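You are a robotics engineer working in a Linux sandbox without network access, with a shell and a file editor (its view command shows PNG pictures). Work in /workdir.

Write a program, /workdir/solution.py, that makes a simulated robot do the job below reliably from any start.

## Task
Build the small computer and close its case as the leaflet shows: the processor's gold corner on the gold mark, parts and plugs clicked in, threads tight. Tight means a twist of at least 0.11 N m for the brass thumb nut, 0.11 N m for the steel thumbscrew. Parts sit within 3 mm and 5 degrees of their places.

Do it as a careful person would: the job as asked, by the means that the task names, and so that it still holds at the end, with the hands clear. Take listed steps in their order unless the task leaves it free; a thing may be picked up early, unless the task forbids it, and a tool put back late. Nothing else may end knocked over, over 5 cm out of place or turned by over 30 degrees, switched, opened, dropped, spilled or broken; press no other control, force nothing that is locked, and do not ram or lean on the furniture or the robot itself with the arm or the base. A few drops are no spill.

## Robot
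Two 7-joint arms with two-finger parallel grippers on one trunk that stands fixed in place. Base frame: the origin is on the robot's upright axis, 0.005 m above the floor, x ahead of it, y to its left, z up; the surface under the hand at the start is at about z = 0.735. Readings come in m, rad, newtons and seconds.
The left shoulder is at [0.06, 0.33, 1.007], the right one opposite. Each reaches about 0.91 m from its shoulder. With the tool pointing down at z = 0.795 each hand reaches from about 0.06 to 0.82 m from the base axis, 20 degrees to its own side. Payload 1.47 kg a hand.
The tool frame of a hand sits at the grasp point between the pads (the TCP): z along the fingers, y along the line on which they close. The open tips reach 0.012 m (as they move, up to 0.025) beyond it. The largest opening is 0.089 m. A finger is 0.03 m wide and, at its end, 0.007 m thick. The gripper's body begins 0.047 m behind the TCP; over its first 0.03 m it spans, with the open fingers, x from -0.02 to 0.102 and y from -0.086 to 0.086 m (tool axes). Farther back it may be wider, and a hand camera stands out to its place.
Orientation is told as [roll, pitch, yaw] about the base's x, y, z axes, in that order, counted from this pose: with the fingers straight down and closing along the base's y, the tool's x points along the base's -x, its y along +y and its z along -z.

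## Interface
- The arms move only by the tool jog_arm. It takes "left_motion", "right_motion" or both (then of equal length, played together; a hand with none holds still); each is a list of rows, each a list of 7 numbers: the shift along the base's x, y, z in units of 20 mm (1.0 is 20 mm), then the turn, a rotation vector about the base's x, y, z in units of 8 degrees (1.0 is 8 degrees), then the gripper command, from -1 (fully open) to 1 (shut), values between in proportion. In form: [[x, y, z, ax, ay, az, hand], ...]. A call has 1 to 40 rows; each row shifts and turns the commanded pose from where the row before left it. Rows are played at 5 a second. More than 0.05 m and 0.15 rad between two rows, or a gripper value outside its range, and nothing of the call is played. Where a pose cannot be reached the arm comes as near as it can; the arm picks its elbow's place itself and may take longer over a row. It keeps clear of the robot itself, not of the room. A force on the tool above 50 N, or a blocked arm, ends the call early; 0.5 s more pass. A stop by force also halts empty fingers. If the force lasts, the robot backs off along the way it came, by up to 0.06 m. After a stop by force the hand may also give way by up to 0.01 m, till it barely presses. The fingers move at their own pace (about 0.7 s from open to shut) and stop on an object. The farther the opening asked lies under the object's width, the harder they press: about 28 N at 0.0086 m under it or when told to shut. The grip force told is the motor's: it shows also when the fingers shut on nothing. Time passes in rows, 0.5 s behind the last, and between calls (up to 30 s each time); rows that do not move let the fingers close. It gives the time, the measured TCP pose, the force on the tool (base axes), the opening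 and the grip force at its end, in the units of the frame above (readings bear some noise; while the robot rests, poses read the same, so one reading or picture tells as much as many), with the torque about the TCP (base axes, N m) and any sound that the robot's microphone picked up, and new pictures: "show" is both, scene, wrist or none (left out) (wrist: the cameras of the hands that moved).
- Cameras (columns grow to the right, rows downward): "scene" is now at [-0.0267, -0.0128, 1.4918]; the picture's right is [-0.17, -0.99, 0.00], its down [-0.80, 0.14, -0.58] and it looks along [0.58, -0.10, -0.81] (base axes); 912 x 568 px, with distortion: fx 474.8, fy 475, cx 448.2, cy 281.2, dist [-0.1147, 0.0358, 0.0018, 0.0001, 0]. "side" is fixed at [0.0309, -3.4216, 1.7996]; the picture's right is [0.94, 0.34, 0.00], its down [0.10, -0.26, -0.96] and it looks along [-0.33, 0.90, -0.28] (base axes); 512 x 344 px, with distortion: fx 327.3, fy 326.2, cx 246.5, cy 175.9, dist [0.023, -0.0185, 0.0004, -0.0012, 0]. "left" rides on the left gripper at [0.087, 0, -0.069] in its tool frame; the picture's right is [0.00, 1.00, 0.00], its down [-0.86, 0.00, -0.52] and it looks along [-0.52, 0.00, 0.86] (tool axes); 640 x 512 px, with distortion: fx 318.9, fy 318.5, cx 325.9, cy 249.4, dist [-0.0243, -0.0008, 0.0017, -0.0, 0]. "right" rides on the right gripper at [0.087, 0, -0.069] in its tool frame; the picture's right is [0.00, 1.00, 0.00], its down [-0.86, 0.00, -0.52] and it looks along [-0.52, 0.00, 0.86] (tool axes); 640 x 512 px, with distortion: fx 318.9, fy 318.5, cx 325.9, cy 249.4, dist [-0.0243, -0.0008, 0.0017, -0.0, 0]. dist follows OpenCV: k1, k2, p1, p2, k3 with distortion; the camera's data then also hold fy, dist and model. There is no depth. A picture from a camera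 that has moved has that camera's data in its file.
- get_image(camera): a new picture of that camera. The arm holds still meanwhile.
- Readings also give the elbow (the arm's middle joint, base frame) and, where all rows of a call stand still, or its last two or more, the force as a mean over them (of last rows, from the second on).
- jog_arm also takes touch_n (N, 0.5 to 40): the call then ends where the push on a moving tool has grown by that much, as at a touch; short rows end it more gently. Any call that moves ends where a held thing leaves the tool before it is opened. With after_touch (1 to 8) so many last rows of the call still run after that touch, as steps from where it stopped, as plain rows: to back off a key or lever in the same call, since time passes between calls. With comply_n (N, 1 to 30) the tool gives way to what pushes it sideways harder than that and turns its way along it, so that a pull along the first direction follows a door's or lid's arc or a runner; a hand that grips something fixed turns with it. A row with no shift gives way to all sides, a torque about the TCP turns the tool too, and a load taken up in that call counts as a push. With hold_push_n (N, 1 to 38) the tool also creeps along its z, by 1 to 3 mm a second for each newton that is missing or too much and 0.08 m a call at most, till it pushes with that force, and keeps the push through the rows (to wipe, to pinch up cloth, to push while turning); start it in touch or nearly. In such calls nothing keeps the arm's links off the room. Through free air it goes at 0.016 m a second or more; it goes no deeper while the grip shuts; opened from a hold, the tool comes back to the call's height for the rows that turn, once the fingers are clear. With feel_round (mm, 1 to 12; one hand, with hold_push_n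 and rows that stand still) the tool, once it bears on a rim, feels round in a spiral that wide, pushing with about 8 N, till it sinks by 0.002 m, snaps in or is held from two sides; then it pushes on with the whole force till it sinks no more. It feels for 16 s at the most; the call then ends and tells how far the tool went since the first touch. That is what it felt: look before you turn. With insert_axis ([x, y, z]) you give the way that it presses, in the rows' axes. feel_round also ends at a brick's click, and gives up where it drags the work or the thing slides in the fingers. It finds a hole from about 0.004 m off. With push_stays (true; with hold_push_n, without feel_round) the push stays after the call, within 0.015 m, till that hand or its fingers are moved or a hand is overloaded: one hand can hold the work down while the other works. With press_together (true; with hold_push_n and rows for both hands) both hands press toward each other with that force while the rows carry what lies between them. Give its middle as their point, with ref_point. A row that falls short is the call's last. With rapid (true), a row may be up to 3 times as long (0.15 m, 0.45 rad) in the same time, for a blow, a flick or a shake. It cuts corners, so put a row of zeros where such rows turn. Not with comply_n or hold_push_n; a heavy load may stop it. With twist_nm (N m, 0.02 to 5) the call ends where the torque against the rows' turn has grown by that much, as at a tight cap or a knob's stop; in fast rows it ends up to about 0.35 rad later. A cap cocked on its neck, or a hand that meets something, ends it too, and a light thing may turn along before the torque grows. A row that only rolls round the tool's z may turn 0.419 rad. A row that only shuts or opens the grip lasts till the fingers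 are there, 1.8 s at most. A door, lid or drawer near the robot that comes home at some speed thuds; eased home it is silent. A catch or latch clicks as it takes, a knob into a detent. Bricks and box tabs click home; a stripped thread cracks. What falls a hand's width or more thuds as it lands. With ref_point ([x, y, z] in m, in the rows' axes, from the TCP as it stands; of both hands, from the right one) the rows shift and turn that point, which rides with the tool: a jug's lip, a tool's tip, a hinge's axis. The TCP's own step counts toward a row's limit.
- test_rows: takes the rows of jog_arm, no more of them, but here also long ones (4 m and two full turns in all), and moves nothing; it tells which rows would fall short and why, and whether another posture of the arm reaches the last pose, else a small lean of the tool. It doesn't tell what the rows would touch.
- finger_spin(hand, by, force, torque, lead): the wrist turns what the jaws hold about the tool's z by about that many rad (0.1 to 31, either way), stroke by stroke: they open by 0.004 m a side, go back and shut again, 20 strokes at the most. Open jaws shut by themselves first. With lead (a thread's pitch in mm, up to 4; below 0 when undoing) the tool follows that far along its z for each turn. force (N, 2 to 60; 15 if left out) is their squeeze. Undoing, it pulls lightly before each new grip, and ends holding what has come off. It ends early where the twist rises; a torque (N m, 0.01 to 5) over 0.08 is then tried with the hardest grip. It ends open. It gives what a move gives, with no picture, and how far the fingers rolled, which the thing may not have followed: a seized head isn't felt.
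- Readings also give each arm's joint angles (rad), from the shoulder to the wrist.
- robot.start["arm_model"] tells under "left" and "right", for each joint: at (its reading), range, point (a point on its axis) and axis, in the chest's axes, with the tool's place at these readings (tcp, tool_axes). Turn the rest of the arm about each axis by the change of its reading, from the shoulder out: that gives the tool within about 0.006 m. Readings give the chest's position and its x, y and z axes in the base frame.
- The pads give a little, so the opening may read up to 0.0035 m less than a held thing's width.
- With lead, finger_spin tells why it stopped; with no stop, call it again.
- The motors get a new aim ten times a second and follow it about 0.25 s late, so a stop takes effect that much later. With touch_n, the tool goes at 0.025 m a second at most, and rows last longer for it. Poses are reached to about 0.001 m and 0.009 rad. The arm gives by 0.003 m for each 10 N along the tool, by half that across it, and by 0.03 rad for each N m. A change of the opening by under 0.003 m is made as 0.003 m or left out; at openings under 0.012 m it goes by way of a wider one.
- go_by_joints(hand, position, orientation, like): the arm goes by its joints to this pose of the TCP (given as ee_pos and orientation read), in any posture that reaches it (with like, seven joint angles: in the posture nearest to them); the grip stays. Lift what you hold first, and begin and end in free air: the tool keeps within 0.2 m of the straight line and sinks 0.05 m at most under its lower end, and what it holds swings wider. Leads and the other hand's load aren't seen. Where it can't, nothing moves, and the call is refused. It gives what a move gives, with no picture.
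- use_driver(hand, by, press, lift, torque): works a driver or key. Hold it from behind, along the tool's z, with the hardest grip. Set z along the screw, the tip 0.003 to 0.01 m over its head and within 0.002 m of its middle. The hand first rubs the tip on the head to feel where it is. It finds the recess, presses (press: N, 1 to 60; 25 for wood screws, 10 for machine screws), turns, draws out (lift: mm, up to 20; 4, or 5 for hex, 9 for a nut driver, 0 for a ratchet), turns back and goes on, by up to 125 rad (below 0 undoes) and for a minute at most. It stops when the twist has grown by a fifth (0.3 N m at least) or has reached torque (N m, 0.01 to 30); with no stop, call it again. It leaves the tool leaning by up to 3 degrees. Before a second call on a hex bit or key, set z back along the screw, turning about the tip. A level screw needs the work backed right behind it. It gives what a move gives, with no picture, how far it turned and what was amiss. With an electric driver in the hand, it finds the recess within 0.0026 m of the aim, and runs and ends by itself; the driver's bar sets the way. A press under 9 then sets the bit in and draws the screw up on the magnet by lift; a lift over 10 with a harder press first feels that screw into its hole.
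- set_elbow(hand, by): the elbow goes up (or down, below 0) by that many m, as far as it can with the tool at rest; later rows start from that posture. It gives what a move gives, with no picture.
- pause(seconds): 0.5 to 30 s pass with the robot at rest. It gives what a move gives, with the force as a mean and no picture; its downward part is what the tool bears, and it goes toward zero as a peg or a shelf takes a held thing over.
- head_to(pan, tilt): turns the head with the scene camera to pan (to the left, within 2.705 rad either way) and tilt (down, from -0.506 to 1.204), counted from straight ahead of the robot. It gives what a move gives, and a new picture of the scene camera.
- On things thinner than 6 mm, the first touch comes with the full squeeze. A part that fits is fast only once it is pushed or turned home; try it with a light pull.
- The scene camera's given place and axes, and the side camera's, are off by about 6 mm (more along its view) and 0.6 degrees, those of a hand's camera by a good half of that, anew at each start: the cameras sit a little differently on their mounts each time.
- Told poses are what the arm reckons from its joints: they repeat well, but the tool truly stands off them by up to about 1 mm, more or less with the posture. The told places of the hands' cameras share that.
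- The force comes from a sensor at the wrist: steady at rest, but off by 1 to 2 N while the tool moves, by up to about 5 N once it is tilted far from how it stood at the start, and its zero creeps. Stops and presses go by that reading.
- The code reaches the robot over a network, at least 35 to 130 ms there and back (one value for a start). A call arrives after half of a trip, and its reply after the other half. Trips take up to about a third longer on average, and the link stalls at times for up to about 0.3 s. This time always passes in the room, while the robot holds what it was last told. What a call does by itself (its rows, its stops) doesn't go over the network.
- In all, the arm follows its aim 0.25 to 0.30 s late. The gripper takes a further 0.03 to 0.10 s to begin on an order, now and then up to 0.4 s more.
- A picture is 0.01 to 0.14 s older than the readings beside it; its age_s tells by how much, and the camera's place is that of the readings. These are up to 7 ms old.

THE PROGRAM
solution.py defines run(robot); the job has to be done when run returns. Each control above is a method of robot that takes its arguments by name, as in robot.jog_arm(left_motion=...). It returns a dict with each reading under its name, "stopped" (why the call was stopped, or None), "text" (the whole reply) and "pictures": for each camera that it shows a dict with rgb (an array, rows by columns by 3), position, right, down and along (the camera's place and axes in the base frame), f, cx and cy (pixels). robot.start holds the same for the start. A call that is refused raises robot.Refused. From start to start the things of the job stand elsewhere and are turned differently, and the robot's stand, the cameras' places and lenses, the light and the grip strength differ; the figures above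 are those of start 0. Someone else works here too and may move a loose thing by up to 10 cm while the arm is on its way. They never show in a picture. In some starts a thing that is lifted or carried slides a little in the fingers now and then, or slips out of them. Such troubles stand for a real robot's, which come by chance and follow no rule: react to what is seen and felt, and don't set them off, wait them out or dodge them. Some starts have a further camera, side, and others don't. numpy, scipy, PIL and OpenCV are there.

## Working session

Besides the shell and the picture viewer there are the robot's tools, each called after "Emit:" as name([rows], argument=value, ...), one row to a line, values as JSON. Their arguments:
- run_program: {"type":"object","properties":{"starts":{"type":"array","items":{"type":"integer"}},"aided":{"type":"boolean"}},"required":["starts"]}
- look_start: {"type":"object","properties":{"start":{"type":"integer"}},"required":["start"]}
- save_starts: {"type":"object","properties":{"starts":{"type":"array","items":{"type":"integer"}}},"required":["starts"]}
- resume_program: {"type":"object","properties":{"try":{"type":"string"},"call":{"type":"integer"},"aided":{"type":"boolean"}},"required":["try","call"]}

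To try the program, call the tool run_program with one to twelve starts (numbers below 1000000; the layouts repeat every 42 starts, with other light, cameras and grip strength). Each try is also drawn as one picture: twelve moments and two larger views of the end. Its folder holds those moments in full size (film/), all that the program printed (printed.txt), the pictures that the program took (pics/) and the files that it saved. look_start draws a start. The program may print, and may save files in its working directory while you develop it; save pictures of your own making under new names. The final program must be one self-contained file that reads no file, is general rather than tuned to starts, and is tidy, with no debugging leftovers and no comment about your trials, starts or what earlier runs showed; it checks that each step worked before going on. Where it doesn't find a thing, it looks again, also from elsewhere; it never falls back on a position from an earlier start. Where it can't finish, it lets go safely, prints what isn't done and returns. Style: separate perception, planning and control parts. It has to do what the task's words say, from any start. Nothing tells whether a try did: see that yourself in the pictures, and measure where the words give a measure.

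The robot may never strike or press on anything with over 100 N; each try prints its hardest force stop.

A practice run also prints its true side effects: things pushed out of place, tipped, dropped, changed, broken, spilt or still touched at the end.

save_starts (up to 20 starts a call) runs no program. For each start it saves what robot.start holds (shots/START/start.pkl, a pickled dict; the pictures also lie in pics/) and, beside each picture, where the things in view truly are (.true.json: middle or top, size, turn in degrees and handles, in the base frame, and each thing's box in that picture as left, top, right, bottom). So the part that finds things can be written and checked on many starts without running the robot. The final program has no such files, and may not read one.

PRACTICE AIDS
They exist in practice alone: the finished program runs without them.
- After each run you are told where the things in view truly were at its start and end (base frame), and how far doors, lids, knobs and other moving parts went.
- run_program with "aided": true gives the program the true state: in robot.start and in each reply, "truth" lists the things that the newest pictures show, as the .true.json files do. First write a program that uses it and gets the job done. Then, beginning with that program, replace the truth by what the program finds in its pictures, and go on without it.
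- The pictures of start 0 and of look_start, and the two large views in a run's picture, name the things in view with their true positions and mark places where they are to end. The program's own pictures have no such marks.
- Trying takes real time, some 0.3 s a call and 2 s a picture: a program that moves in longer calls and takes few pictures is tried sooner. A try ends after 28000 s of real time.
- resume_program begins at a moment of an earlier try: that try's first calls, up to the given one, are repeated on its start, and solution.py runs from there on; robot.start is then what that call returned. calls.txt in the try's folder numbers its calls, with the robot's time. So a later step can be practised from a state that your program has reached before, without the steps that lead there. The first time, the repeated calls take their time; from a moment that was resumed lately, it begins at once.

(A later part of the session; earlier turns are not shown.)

View /tmp/m.png

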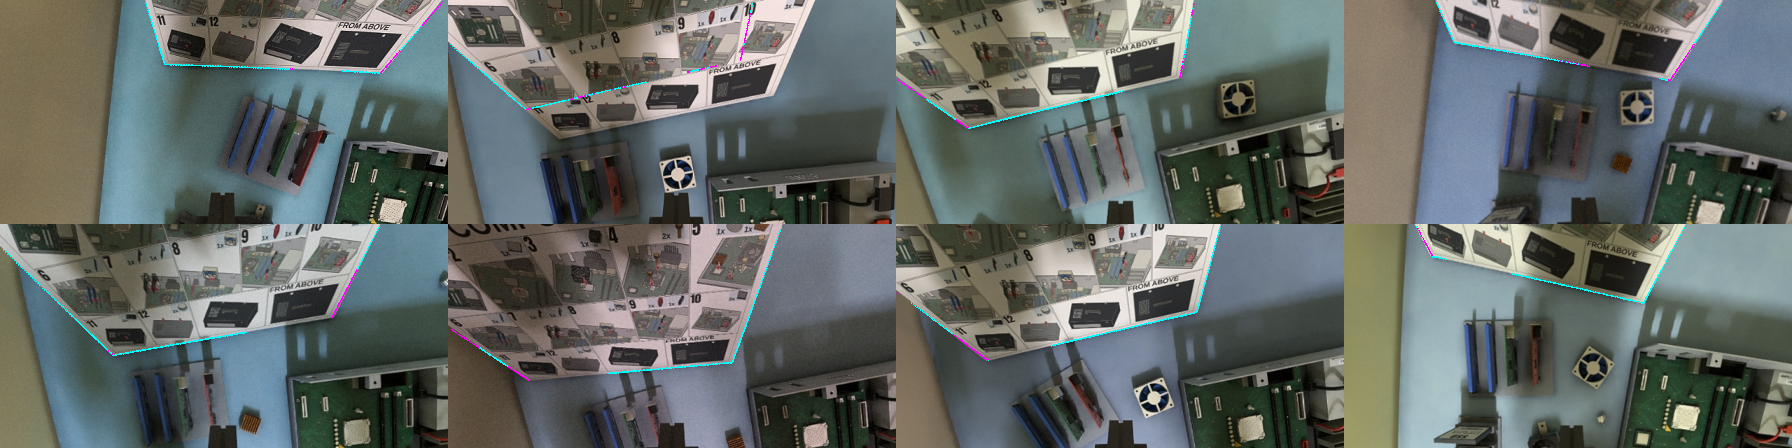

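```bash
cd /workdir && ls -la src dev && cat build.sh && wc -l src/*.py
```

```text
dev:
total 88
drwxr-xr-x 2 agent agent 4096 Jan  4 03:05 .
drwxr-xr-x 8 agent agent 4096 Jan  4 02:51 ..
-rw-r--r-- 1 agent agent  278 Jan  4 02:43 C0.pkl
-rw-r--r-- 1 agent agent 4851 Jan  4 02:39 ba.py
-rw-r--r-- 1 agent agent  980 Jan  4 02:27 base0.py
-rw-r--r-- 1 agent agent 6055 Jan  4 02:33 collect1.py
-rw-r--r-- 1 agent agent 2493 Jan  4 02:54 collect2.py
-rw-r--r-- 1 agent agent 1318 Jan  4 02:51 devlog.py
-rw-r--r-- 1 agent agent 1860 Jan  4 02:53 exp.py
-rw-r--r-- 1 agent agent  548 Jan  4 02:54 fake.py
-rw-r--r-- 1 agent agent 1974 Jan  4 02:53 lab.py
-rw-r--r-- 1 agent agent 2730 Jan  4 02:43 m_case.txt
-rw-r--r-- 1 agent agent 2911 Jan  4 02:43 m_case2.txt
-rw-r--r-- 1 agent agent 2680 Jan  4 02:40 meas.py
-rw-r--r-- 1 agent agent  990 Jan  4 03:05 t_survey.py
-rw-r--r-- 1 agent agent 1822 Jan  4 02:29 tools.py
-rw-r--r-- 1 agent agent 2871 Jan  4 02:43 tune.py
-rw-r--r-- 1 agent agent 1826 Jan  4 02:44 tune_parts.out
-rw-r--r-- 1 agent agent 4540 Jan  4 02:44 tune_parts.py

src:
total 92
drwxr-xr-x 2 agent agent  4096 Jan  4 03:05 .
drwxr-xr-x 8 agent agent  4096 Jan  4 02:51 ..
-rw-r--r-- 1 agent agent  2637 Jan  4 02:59 a_geometry.py
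-rw-r--r-- 1 agent agent  7581 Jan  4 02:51 b_solids.py
-rw-r--r-- 1 agent agent  1895 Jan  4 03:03 c0_gripper.py
-rw-r--r-- 1 agent agent  6865 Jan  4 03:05 c1_shapes.py
-rw-r--r-- 1 agent agent  5654 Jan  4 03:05 c2_parts.py
-rw-r--r-- 1 agent agent 10596 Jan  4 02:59 d_vision.py
-rw-r--r-- 1 agent agent  6739 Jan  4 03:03 e_detect.py
-rw-r--r-- 1 agent agent 10662 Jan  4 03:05 f_scene.py
-rw-r--r-- 1 agent agent  4877 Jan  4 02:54 k_kinematics.py
-rw-r--r-- 1 agent agent  5634 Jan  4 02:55 m_paths.py
-rw-r--r-- 1 agent agent  3777 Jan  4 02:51 r_hand.py
#!/bin/bash
# usage: build.sh [dev-main.py] ; FINAL=1 strips #DEV lines
cd /workdir
python3 - "$@" <<'P'
import sys,glob,os
parts=[open(f).read().rstrip('\n') for f in sorted(glob.glob('src/*.py'))]
if os.environ.get('FINAL'):
    text='\n'.join(l for l in '\n\n\n'.join(parts).split('\n') if not l.endswith('#DEV'))+'\n'
else:
    text='\n\n\n'.join(parts+[open(f).read() for f in ['dev/devlog.py']+sys.argv[1:]])
open('solution.py','w').write(text); compile(text,'solution.py','exec')
P
   96 src/a_geometry.py
  147 src/b_solids.py
   33 src/c0_gripper.py
  101 src/c1_shapes.py
   92 src/c2_parts.py
  200 src/d_vision.py
  102 src/e_detect.py
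  163 src/f_scene.py
   78 src/k_kinematics.py
  100 src/m_paths.py
   85 src/r_hand.py
 1197 total
```

```bash
cd /workdir && cat src/a_geometry.py src/b_solids.py src/c0_gripper.py
```

```text
import itertools
from dataclasses import dataclass, field

import cv2
import numpy as np
from scipy import ndimage
from scipy.optimize import least_squares
from scipy.sparse.csgraph import dijkstra
from scipy.spatial.distance import cdist
from scipy.spatial.transform import Rotation

MM = 1e-3
DEG = np.pi / 180
X, Y, Z = np.eye(3)


# ======================================================================================
# Geometry: poses are 4 x 4 matrices, lengths are in metres
# ======================================================================================

def unit(v):
    return v / np.maximum(np.linalg.norm(v, axis=-1, keepdims=True), 1e-12)


def wrap(angle):
    return (angle + np.pi) % (2 * np.pi) - np.pi


def pose(rotation=None, position=(0, 0, 0)):
    T = np.eye(4)
    if rotation is not None:
        T[:3, :3] = rotation
    T[:3, 3] = position
    return T


def shift(x=0.0, y=0.0, z=0.0):
    return pose(position=(x, y, z))


def shift_mm(x=0.0, y=0.0, z=0.0):
    return shift(x * MM, y * MM, z * MM)


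def turn(rotvec):
    return pose(cv2.Rodrigues(np.asarray(rotvec, float))[0])


def inverse(T):
    return pose(T[:3, :3].T, -T[:3, :3].T @ T[:3, 3])


def apply(T, points):
    """Points moved by a pose, or by each of an array of poses."""
    return np.asarray(points) @ np.swapaxes(T[..., :3, :3], -1, -2) + (T[:3, 3] if T.ndim == 2 else T[:, None, :3, 3])


def rotvec_of(T):
    return Rotation.from_matrix(T[:3, :3]).as_rotvec()


def yaw_of(T):
    return np.arctan2(T[1, 0], T[0, 0])


def flat_pose(x, y, z, yaw):
    return shift(x, y, z) @ turn(Z * yaw)


def gap(A, B):
    """Distance and angle between two poses."""
    return np.linalg.norm(A[:3, 3] - B[:3, 3]), np.linalg.norm(rotvec_of(inverse(A) @ B))


def axis_rotations(axis, angles):
    """One rotation matrix about the axis for each angle."""
    K = np.cross(np.eye(3), axis)
    angles = np.asarray(angles)[..., None, None]
    return np.eye(3) + np.sin(angles) * K + (1 - np.cos(angles)) * (K @ K)


def angle_about(axis, a, b):
    """The angle about the axis that turns a toward b."""
    return np.arctan2(np.cross(a, b) @ axis, np.sum(a * b, -1) - (a @ axis) * (b @ axis))


def facing(along, toward, position=(0, 0, 0)):
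    """The pose whose z is `along` and whose x leans to `toward`."""
    z = unit(np.asarray(along, float))
    y = unit(np.cross(z, toward))
    return pose(np.array([np.cross(y, z), y, z]).T, position)


def bearing(azimuth, tilt=90):
    """The direction that leans from straight up toward an azimuth, both in degrees."""
    return (turn(Z * azimuth * DEG) @ turn(Y * tilt * DEG))[:3, 2]
@dataclass
class Solid:
    """A box, or a cylinder along its own z. Only sharp ones are fitted; only hard ones collide."""
    T: np.ndarray
    half: np.ndarray
    colour: tuple
    round: bool = False
    sharp: bool = True
    hard: bool = True


def span(middle, size):
    return middle - size / 2, middle + size / 2


def box(x, y, z, colour, **flags):
    """A box from its extents in mm; a single number is a size about zero."""
    low, high = np.array([span(0, e) if np.isscalar(e) else sorted(e) for e in (x, y, z)]).T * MM
    return [Solid(shift(*(low + high) / 2), (high - low) / 2, colour, **flags)]


def rod(x, y, z, diameter, colour, **flags):
    return box(span(x, diameter), span(y, diameter), z, colour, round=True, **flags)


def well(x, y, z, wall, colour, **flags):
    """Four walls round an opening."""
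    wide = (y[0] - wall, y[1] + wall)
    return (box((x[0] - wall, x[0]), wide, z, colour, **flags) + box((x[1], x[1] + wall), wide, z, colour, **flags)
            + box(x, (wide[0], y[0]), z, colour, **flags) + box(x, (y[1], wide[1]), z, colour, **flags))


def moved(T, solids):
    return [Solid(T @ s.T, s.half, s.colour, s.round, s.sharp, s.hard) for s in solids]


class Shape:
    """A set of solids, held as arrays for casting rays and measuring clearances."""
    FIELDS = ("T", "half", "colour", "round", "sharp", "hard")
    CORNERS = np.array(list(itertools.product((-1, 1), repeat=3)))

    def __init__(self, T, half, colour, is_round, sharp, hard):
        self.T, self.half, self.colour, self.round, self.sharp, self.hard = T, half, colour, is_round, sharp, hard
        self.R, self.centre, self.radius = T[:, :3, :3], T[:, :3, 3], np.linalg.norm(half, axis=1)

    @classmethod
    def of(cls, *groups):
        return cls(*(np.array([getattr(s, name) for group in groups for s in group]) for name in cls.FIELDS))

    @classmethod
    def join(cls, shapes):
        return cls(*(np.concatenate([getattr(s, name) for s in shapes]) for name in cls.FIELDS))

    def __len__(self):
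        return len(self.T)

    def __getitem__(self, which):
        return Shape(*(getattr(self, name)[which] for name in self.FIELDS))

    def at(self, T):
        return Shape(T @ self.T, self.half, self.colour, self.round, self.sharp, self.hard)

    def corners(self):
        return (np.einsum("nij,nkj->nki", self.R, self.half[:, None] * self.CORNERS) + self.centre[:, None]).reshape(-1, 3)

    def bounds(self):
        """The one box, along the frame's axes, that holds all the solids."""
        corners = self.corners() / MM
        return Shape.of(box(*zip(corners.min(0), corners.max(0)), self.colour[0], sharp=False))

    def distance(self, points):
        """How far each point is from the nearest solid, taken as a box."""
        local = np.einsum("sji,...sj->...si", self.R, np.asarray(points)[..., None, :] - self.centre)
        beyond = np.abs(local) - self.half
        return (np.linalg.norm(np.maximum(beyond, 0), axis=-1) + np.minimum(beyond.max(-1), 0)).min(-1)

    def cast(self, origin, rays):
        """For each unit ray: the distance to the first solid, its index (-1: none) and the normal there."""
        toward = self.centre - origin
        beyond = np.sum(toward ** 2, 1) - self.radius ** 2
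        ray, solid = np.nonzero(rays @ toward.T >= np.where(beyond > 0, np.sqrt(np.abs(beyond)), -np.inf))
        start, half, is_round = -np.einsum("nji,nj->ni", self.R, toward)[solid], self.half[solid], self.round[solid]
        way = np.einsum("nji,nj->ni", self.R[solid], rays[ray]) + 1e-12
        middle, extent = -start / way, half / np.abs(way)
        o, d = start[is_round, :2], way[is_round, :2]
        speed = np.sum(d * d, 1)
        nearest = -np.sum(o * d, 1) / speed
        chord = nearest ** 2 - (np.sum(o * o, 1) - half[is_round, 0] ** 2) / speed
        middle[is_round, :2] = nearest[:, None]
        extent[is_round, :2] = (np.sign(chord) * np.sqrt(np.abs(chord)))[:, None]
        enter = middle - extent
        near = enter.max(1)
        hits = np.flatnonzero((near < (middle + extent).min(1)) & (near > 0))
        hits = hits[np.argsort(-near[hits])]
        first = np.full(len(rays), -1)
        first[ray[hits]] = hits
        found = first >= 0
        first = first[found]
        face = enter[first].argmax(1)
        local = -np.sign(way[first]) * np.eye(3)[face]
        curved = is_round[first] & (face < 2)
        local[curved] = unit((start[first] + way[first] * near[first, None]) * (1, 1, 0))[curved]
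        distance, index, normal = np.full(len(rays), np.inf), np.full(len(rays), -1), np.zeros((len(rays), 3))
        distance[found], index[found] = near[first], solid[first]
        normal[found] = np.einsum("nij,nj->ni", self.R[solid[first]], local)
        return distance, index, normal

    def outline(self, eye, spacing):
        """Points on the edges of the sharp solids, spaced by an angle from the eye: place, tangent, solid."""
        points, tangents, owners = [], [], []
        for i in np.flatnonzero(self.sharp):
            half, seen_from = self.half[i], self.R[i].T @ (eye - self.centre[i])
            step = spacing * max(np.linalg.norm(seen_from), 0.08)
            along = [(np.arange(n) + 0.5) / n * 2 - 1 if n else np.zeros(0) for n in (2 * half / step + 0.3).astype(int)]
            if self.round[i]:
                angles = np.linspace(0, 2 * np.pi, max(8, int(2 * np.pi * half[0] / step)), endpoint=False)
                grazing = np.arctan2(seen_from[1], seen_from[0]) \
                    + np.array([-1, 1]) * np.arccos(min(1, half[0] / (np.hypot(*seen_from[:2]) + 1e-9)))
                a = np.r_[angles, angles, np.repeat(grazing, len(along[2]))]
                p = np.c_[np.cos(a), np.sin(a), np.r_[np.repeat((-1, 1), len(angles)), along[2], along[2]]]
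                t = np.where((np.abs(p[:, 2:]) == 1), p[:, [1, 0, 2]] * (-1, 1, 0), Z)
            else:
                axis = np.repeat(np.arange(3), [4 * len(a) for a in along])
                p = np.c_[np.repeat(np.concatenate(along), 4), np.tile(self.CORNERS[:4, 1:], (len(axis) // 4, 1))]
                p, t = np.take_along_axis(p, (np.arange(3) - axis[:, None]) % 3, 1), np.eye(3)[axis]
            points.append((p * half) @ self.R[i].T + self.centre[i])
            tangents.append(t @ self.R[i].T)
            owners.append(np.full(len(p), i))
        return np.concatenate(points), np.concatenate(tangents), np.concatenate(owners)

    def clearance(self, other, enough=0.03):
        """A lower bound of the distance to another shape (below 0: they overlap), by separating axes."""
        offset = np.einsum("bji,abj->abi", other.R, self.centre[:, None] - other.centre)
        rough = np.linalg.norm(np.maximum(np.abs(offset) - other.half, 0), axis=2) - self.radius[:, None]
        a, b = np.nonzero((rough < enough) & self.hard[:, None] & other.hard)
        if not len(a):
            return enough
        A, B = self.R[a].transpose(0, 2, 1), other.R[b].transpose(0, 2, 1)
        axes = np.concatenate([A, B, unit(np.cross(A[:, :, None], B[:, None]).reshape(-1, 9, 3) + 1e-7)], 1)

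        def extent(R, half, is_round):
            parts = np.abs(axes @ R) * half[:, None]
            return np.where(is_round[:, None], np.hypot(parts[..., 0], parts[..., 1]), parts[..., :2].sum(2)) + parts[..., 2]

        apart = np.abs(np.einsum("nki,ni->nk", axes, self.centre[a] - other.centre[b])) \
            - extent(self.R[a], self.half[a], self.round[a]) - extent(other.R[b], other.half[b], other.round[b])
        return min(enough, apart.max(1).min())
BLACK, DARK, GREY, STEEL, WHITE = (22, 22, 22), (48, 48, 50), (135, 138, 148), (150, 150, 145), (215, 212, 200)
BOARD_GREEN, CARD_GREEN, RED, BLUE = (25, 70, 38), (30, 100, 50), (175, 35, 32), (35, 65, 150)
BRASS, ORANGE, BENCH_BLUE, ZINC = (175, 130, 45), (180, 100, 40), (125, 170, 205), (105, 108, 105)

NICKEL = (150, 142, 125)
WIDEST = 0.0888
CAMERA_ON_TOOL = facing((-0.517, 0, 0.856), Y, (0.087, 0, -0.069))


def strut(a, b, thickness, width):
    """A link of the gripper between two points (y, z) in mm."""
    a, b = np.array(a), np.array(b)
    link = box(width, np.linalg.norm(b - a) + 0.8 * thickness, thickness, DARK, sharp=False)
    return moved(shift_mm(0, *(a + b) / 2) @ turn(X * np.arctan2(*(b - a)[::-1])), link)


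def tip_reach(opening):
    """How far the finger tips stand beyond the TCP: they swing on links 55 mm long."""
    return np.sqrt(0.055 ** 2 - (opening / 2 - 0.009) ** 2) - 0.0299


def gripper_shape(opening):
    """The hand in its tool frame; the two pads come first."""
    h, t = opening / 2 / MM, tip_reach(opening) / MM
    pivot, knuckle, elbow = (h + 9.5, t - 45), (h + 26, t - 60), (48 + h - h * h / 170, -42 - 0.2 * h - h * h / 125)
    finger = (box(31, (h, h + 6.8), (t - 39, t), DARK, sharp=False)
              + box(17, (h + 6, h + 13), (t - 42, t - 6), DARK, sharp=False)
              + strut(pivot, knuckle, 14, 17) + strut(knuckle, elbow, 12, 14) + strut(pivot, (20, -76), 13, 27))
    body = (box((-24, 31), 102, (-75, -48), WHITE, sharp=False) + box(78, 106, (-150, -75), WHITE, sharp=False)
            + rod(0, 0, (-250, -150), 90, WHITE, sharp=False))
    camera = box(29, 30, 29, DARK, sharp=False) + box((-70, 0), 14, 14, DARK, sharp=False)
    fingers = [solid for pair in zip(finger, moved(turn(Z * np.pi), finger)) for solid in pair]
    return Shape.of(fingers, body, moved(shift_mm(94, 0, -82) @ turn(Y * -31 * DEG), camera))
```

```bash
cd /workdir && cat src/c1_shapes.py src/c2_parts.py
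```

```text
def spot(x, y, z, diameter, colour=BLACK):
    """A hole or print on a level face."""
    return rod(x, y, (z, z + 0.05), diameter, colour, hard=False)


def case_shape():
    """The open case with its board: x toward the rear wall, y to the left, z up from the bench."""
    frame = (box(235, (-171.4, 172.4), (0, 5), DARK, sharp=False) + box((115, 116.5), (-169, 170), (5, 122), GREY)
             + box((-113, -111), (-168.3, 169.5), (5, 28), GREY) + box((-111, 115), (167.5, 169.5), (5, 28), GREY)
             + box((-111, 115), (-168.3, -166.3), (5, 28), GREY) + box((-10, 115), (-162.8, -82.2), (5, 45.3), STEEL)
             + well(span(98.3, 26), span(28, 61), (46, 74), 1.8, BLACK))
    for x, y in SCREW_PLACES:
        frame += box((96, 115), span(y, 16), (111, 122), GREY) + spot(x, y, 122, 4.6)
    for x, y in BAY_PLACES:
        frame += well(span(x, 8.6), span(y, 71.6), (5, 48), 1.7, ZINC)
    for x in (53.3, -21.2):
        frame += box(span(x, 12), (-81.5, -68.5), (5, 25.4), BLACK, sharp=False)
    for y in (146.5, 106.5):
        frame += box((106, 115), span(y, 15), (16, 24), GREY)
    board = box((-102, 110), (-61, 164.8), (14.4, 16), BOARD_GREEN) + box(span(-3, 48), span(54, 48), (16, 21.7), WHITE)
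    for k, side in itertools.product(range(4), (-1, 1)):
        board += moved(shift_mm(-3, 54) @ turn(Z * k * np.pi / 2), box((20.6, 23.8), span(side * 16.5, 7), (21.7, 24.9), WHITE))
    for x, y in STUD_PLACES:
        board += rod(x, y, (16, 28), 9, STEEL) + rod(x, y, (28, 40.6), 4, STEEL)
    for x in np.linspace(-28, 26, 7):
        board += rod(x, 94, (16, 23.4), 6.1, STEEL)
    for y in (2, -22):
        board += box(span(-3, 138.4), span(y, 6.5), (16, 22), BLACK)
        board += box(span(-70, 8), span(y, 6.4), (22, 33.3), WHITE) + box(span(64, 8), span(y, 6.4), (22, 33.3), WHITE)
    for y, top in (((50, 68), 42.5), ((28, 44), 33.4), ((6, 22), 44.3), ((-32, -2), 29.3)):
        board += box((86, 115), y, (16, top), STEEL)
    board += (well(span(-60, 32.8), span(130, 32.8), (16, 20.3), 1.9, BLACK) + box(span(-60, 22), span(130, 22), (16, 17), STEEL)
              + well(span(-85, 3.8), span(77, 20.8), (16, 23.7), 1.6, BLACK)
              + well(span(22, 50.8), span(-49, 9.8), (16, 23.4), 1.7, WHITE) + well(span(-60, 14.6), span(-49, 5.4), (16, 23), 1.5, RED)
              + well(span(60, 36.4), span(151, 3), (16, 24.3), 2.2, WHITE) + well(span(60, 22.4), span(111, 3), (16, 24.3), 2.2, WHITE))
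    return Shape.of(frame, board)


def tray_shape():
    """The tray, from the middle of the processor's stand; its block has holes for nuts and screws."""
    return Shape.of(box(44, (-277, 33), (0, 4), GREY), box(30, (-272, -97), (4, TRAY_TOP), GREY), box(29, 29, (4, 16), GREY),
                    well(span(0, 4), span(-57, 21), (4, 13.5), 2.8, GREY),
                    *(spot(0, y, TRAY_TOP, 9) for y in NUT_HOLES), *(spot(0, y, TRAY_TOP, 4.2) for y in SCREW_HOLES))


def card_rack_shape():
    solids = box(152, (-92, 86), (0, 4), GREY)
    for y in (63, 25):
        solids += box(100, span(y, 8), (4, 9), GREY, sharp=False)
    for y in (-14, -60):
        solids += box((-54, 48), span(y, 8), (4, 13), GREY, sharp=False) + box((-54, -45), span(y, 8), (4, 25), GREY, sharp=False)
    return Shape.of(solids)


def card_shape(colour, port_colour, tab):
    return Shape.of(box((-51.5, 50.6), 1.6, (8.5, 64.3), colour), box(span(-2, tab), 1.6, (0, 8.5), BRASS, sharp=False),
                    box((50.6, 51.6), (-16, 2), (8, 76), STEEL), box((32.6, 50.6), (-13.8, -0.8), (16, 56), port_colour),
                    box(span(-13.5, 16.2), (-2.3, -0.8), span(38, 16), BLACK))


def fan_shape():
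    """The case fan, upright, with the struts of its hub toward +x."""
    face = spot(0, 0, 12.5, 56.6, (40, 65, 100)) + rod(0, 0, (12.5, 12.6), 25.2, WHITE, hard=False)
    for x, y in itertools.product((-25, 25), repeat=2):
        face += spot(x, y, 12.5, 4.1, DARK)
    struts = box(57, 3.4, (12.5, 12.6), WHITE, hard=False) + box(3.4, 57, (12.5, 12.6), WHITE, hard=False)
    return Shape.of(box(25, 60, (0, 60), WHITE), moved(shift_mm(z=30) @ turn(Y * np.pi / 2), face + struts),
                    moved(shift_mm(z=30) @ turn(Y * -np.pi / 2), face))


def hood_shape():
    vents = [spot(x, y, 118.3, 5.3) for x in np.linspace(-64, 44, 13) for y in np.linspace(88, 142, 7)]
    handle = (70, 68, 62)
    return Shape.of(box(236, 346, (0, 118.3), DARK), box(span(-10, 17.4), 109, (140, 151.5), handle),
                    *(box(span(-10, 17.4), span(y, 11), (118.3, 140), handle) for y in (-49, 49)), *vents)


STUD_PLACES, SCREW_PLACES = ((41, 54), (-47, 54)), ((104, 80), (104, -79))
BAY_PLACES = ((-32.2, -123), (-62.2, -123), (-92.2, -123))
TRAY_TOP, NUT_HOLES, SCREW_HOLES = 17, (-117, -162), (-207, -252)

CASE, TRAY, CARD_RACK, HOOD, FAN = case_shape(), tray_shape(), card_rack_shape(), hood_shape(), fan_shape()
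CASE_BULK = Shape.of(box(235, 345, (0, 50), GREY), box((83, 117), 340, (0, 122), GREY), box((-40, 83), (-165, -50), (0, 85), GREY))
BENCH = Shape.of(box((0, 710), (-1247, 0), (-30, 0), BENCH_BLUE))
WALLS = Shape.of(box(4000, (22, 500), (-700, 1500), WHITE), box((720, 1200), 4000, (-700, 1500), WHITE))
TRUNK = Shape.of(box((-100, 200), 940, (700, 745), DARK), box((-160, 0), 150, (700, 1560), DARK))
LEAFLET = Shape.of(moved(turn(Y * 30 * DEG), box((0, 2), 420, (0, 297), WHITE)))
FLOOR = Shape.of(box(9000, 9000, (-20, 0), (150, 140, 115), sharp=False))
DISK_RACK = Shape.of(box(116, 90, (0, 4), GREY), *(well(span(x, 8), span(0, 71.2), (4, 29.4), 2.7, GREY) for x in (-40, 0, 40)))
PROCESSOR = Shape.of(box(40, 40, (0, 1.9), CARD_GREEN), box(37, 37, (1.9, 4.8), (185, 182, 185)))
COOLER = Shape.of(box(58, 57, (3, 25.5), ZINC), box(58, 58, (25.5, 39.8), BLACK), box(36, 36, (0, 3), ORANGE, sharp=False),
                  box(106, 16, (1.5, 3.2), STEEL), spot(44, 0, 3.2, 5), spot(-44, 0, 3.2, 5), spot(0, 0, 39.8, 22, DARK))
HEAT_SINK = Shape.of(box(32, 32, (0, 4), ORANGE), *(box(32, span(y, 1.4), (4, 19.7), ORANGE) for y in np.linspace(-15.3, 15.3, 8)))
NUT = Shape.of(rod(0, 0, (0, 38.6), 8, BRASS), rod(0, 0, (38.6, 48.8), 18, BRASS))
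SCREW = Shape.of(rod(0, 0, (0, 8.3), 3.5, NICKEL), rod(0, 0, (8.3, 12), 10.5, NICKEL), rod(0, 0, (12, 22), 18, NICKEL))
CELL = Shape.of(moved(shift_mm(z=10) @ turn(Y * np.pi / 2), rod(0, 0, 3.2, 20, STEEL)))
MEMORY = Shape.of(box(133, 1.4, (0, 31.5), BOARD_GREEN), box(124, 6.8, (8, 34), BLUE))
SOUND_CARD, NETWORK_CARD = card_shape((140, 35, 35), BLACK, 21), card_shape(CARD_GREEN, STEEL, 35)
DISK = Shape.of(box(7, 70, (0, 100), DARK), box(7.1, 60, (27, 95.5), (175, 172, 165), hard=False))
POWER_PLUG = Shape.of(box(50, 9.2, (0, 7.2), BLACK), box(52, 10.6, (7.2, 29.3), DARK), rod(0, 0, (29.3, 37), 6.8, DARK))
DATA_PLUG = Shape.of(box(14, 4.9, (0, 7.2), BLACK), box(15.7, 7.6, (7.2, 29.3), RED), rod(0, 0, (29.3, 34.5), 6, RED))
@dataclass(eq=False)
class Grip:
    """A pose of the tool in a part's frame, and the part's width between the pads."""
    T: np.ndarray
    width: float
    cost: float = 0.0


@dataclass(eq=False)
class Thing:
    name: str
    shape: Shape
    tilts: tuple = ((0, 0),)
    T: np.ndarray = None

    def __post_init__(self):
        self.bounds = self.shape.bounds()
        self.middle, self.size = self.bounds.centre[0], self.bounds.radius[0]

    @property
    def placed(self):
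        return self.shape.at(self.T)

    def rests(self):
        """The poses in which it lies on a level: tipped about x, then y, by each pair of degrees in `tilts`."""
        poses = [turn(Y * about_y * DEG) @ turn(X * about_x * DEG) for about_x, about_y in self.tilts]
        return [shift(z=-self.shape.at(T).corners()[:, 2].min()) @ T for T in poses]


@dataclass(eq=False)
class Part(Thing):
    seat: np.ndarray = None      # where it belongs, in the case's frame
    depth: float = 0.0           # how far above its seat it meets the rim
    push: float = 0.0            # the most force that it is pressed home with
    pitch: float = 0.0           # of its thread, in mm
    twins: tuple = (np.eye(4),)  # the turns that leave it looking the same
    grips: tuple = ()            # grips that can seat it
    spare_grips: tuple = ()      # grips that can only lift it
    home: tuple = None           # the thing that holds it at first, and its pose there
    tethered: bool = False
    seated: bool = False


def pinch(tips, along, closing, width, cost=0.0):
    """The two grips, one for each side of the camera, that put the finger tips at a point (mm)."""
    tcp = np.array(tips) * MM - along * tip_reach(width * MM)
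    return [Grip(facing(along, side * np.cross(closing, along), tcp), width * MM, cost) for side in (1, -1)]


def turns(count, axis=Z, height=0):
    return [shift_mm(z=height) @ turn(axis * 2 * np.pi * k / count) @ shift_mm(z=-height) for k in range(count)]


def parts_in_order():
    """The parts in the order of the leaflet."""
    processor = Part("processor", PROCESSOR, seat=shift_mm(-3, 54, 21.7), depth=3.2 * MM, push=5,
                     grips=pinch((0, 0, 2.0), -Z, Y, 37) + pinch((0, 0, 2.0), -Z, X, 37), home=("tray", shift_mm(z=16)))
    cooler = Part("cooler", COOLER, seat=shift_mm(-3, 54, 26.5), depth=12.6 * MM, push=8, twins=turns(2),
                  grips=pinch((0, 0, 24), -Z, Y, 58) + pinch((0, 0, 24), -Z, X, 58, 0.3))
    nuts = [Part(f"{name} thumb nut", NUT, ((0, 82.7),), seat=shift_mm(x, y, 29.7), depth=10.9 * MM, pitch=0.7, twins=turns(12),
                 grips=pinch((0, 0, 39.5), -Z, Y, 18),
                 spare_grips=pinch((3, 0, 20), bearing(0, 97.3), Y, 8) + pinch((3, 0, 6), bearing(0, 97.3), Y, 8, 0.3)
                 + [grip for y in (-11, 0, 11) for grip in pinch((2.5, y, 24.4), X, Z, 48.8, 1)])
            for name, (x, y) in zip(("rear", "front"), STUD_PLACES)]
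    cell = Part("clock cell", CELL, seat=shift_mm(-85, 77, 16.5), depth=7.2 * MM, push=38, twins=turns(2),
                grips=pinch((0, 0, 11.5), -Z, X, 3.2), home=("tray", shift_mm(0, -57, 4)))
    sink = Part("heat sink", HEAT_SINK, seat=shift_mm(-60, 130, 17), depth=3.3 * MM, push=38, twins=turns(2),
                grips=pinch((0, 0, 8), -Z, Y, 32) + pinch((0, 0, 8), -Z, X, 32, 0.1))
    memory = [Part(f"{name} memory module", MEMORY, seat=shift_mm(-3, y, 16.5), depth=17 * MM, push=38,
                   grips=pinch((0, 0, 19), -Z, Y, 6.8), home=("card holder", shift_mm(0, place, 4.5)))
              for name, y, place in (("left", 2, 25), ("right", -22, 63))]
    cards = [Part(name, shape, seat=shift_mm(62, y, 16.5), depth=7.8 * MM, push=38,
                  grips=pinch((-2, 0, 48), -Z, Y, 1.6), home=("card holder", shift_mm(0, place, 4.5)))
             for name, shape, y, place in (("sound card", SOUND_CARD, 111, -60), ("network card", NETWORK_CARD, 151, -14))]
    fan = Part("case fan", FAN, ((0, 0), (0, -90), (0, 90)), seat=shift_mm(98.3, 28, 48), depth=26 * MM, push=38, twins=turns(4, X, 30),
               grips=pinch((-6, 0, 47), -bearing(180, 8), Y, 60),
               spare_grips=pinch((-2, 0, 24), -X, Y, 60) + pinch((2, 0, 24), X, Y, 60))
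    plugs = [Part(name, shape, seat=shift_mm(x, -49, 16.5), depth=6.9 * MM, push=38, tethered=True,
                  grips=pinch((0, -8.5, 13), -bearing(-90, 45), X, width),
                  home=("case", shift_mm(place, -159, height) @ turn(X * -np.pi / 2)))
             for name, shape, x, width, place, height in (("data plug", DATA_PLUG, -60, 15.7, 6.5, 49.3),
                                                          ("power plug", POWER_PLUG, 22, 52, 57, 50.7))]
    disks = [Part(f"{name} disk", DISK, seat=shift_mm(x, y, 6), depth=42 * MM, push=38, twins=turns(2),
                  grips=pinch((0, 0, 78), -Z, X, 7), home=("disk holder", shift_mm(place, 0, 5)))
             for name, (x, y), place in zip(("rear", "middle", "front"), BAY_PLACES, (-40, 0, 40))]
    hood = Part("hood", HOOD, seat=shift_mm(0, 0.5, 5), depth=23 * MM, push=10, grips=pinch((-10, 0, 128), -Z, X, 17.4))
    screws = [Part(f"{name} thumbscrew", SCREW, ((0, 90), (0, 59)), seat=shift_mm(x, y, 115), depth=8.3 * MM, pitch=0.8, twins=turns(12),
                   grips=pinch((0, 0, 17.5), -Z, Y, 18),
                   spare_grips=pinch((6, 0, 0.5), X, Y, 18)
                   + [grip for lean in (90, 105) for grip in pinch((3, 0, 16), bearing(0, lean), Y, 18, 0.5)])
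              for name, (x, y) in zip(("left", "right"), SCREW_PLACES)]
    return [processor, cooler, *nuts, cell, sink, *memory, *cards, fan, *plugs, *disks, hood, *screws]
```

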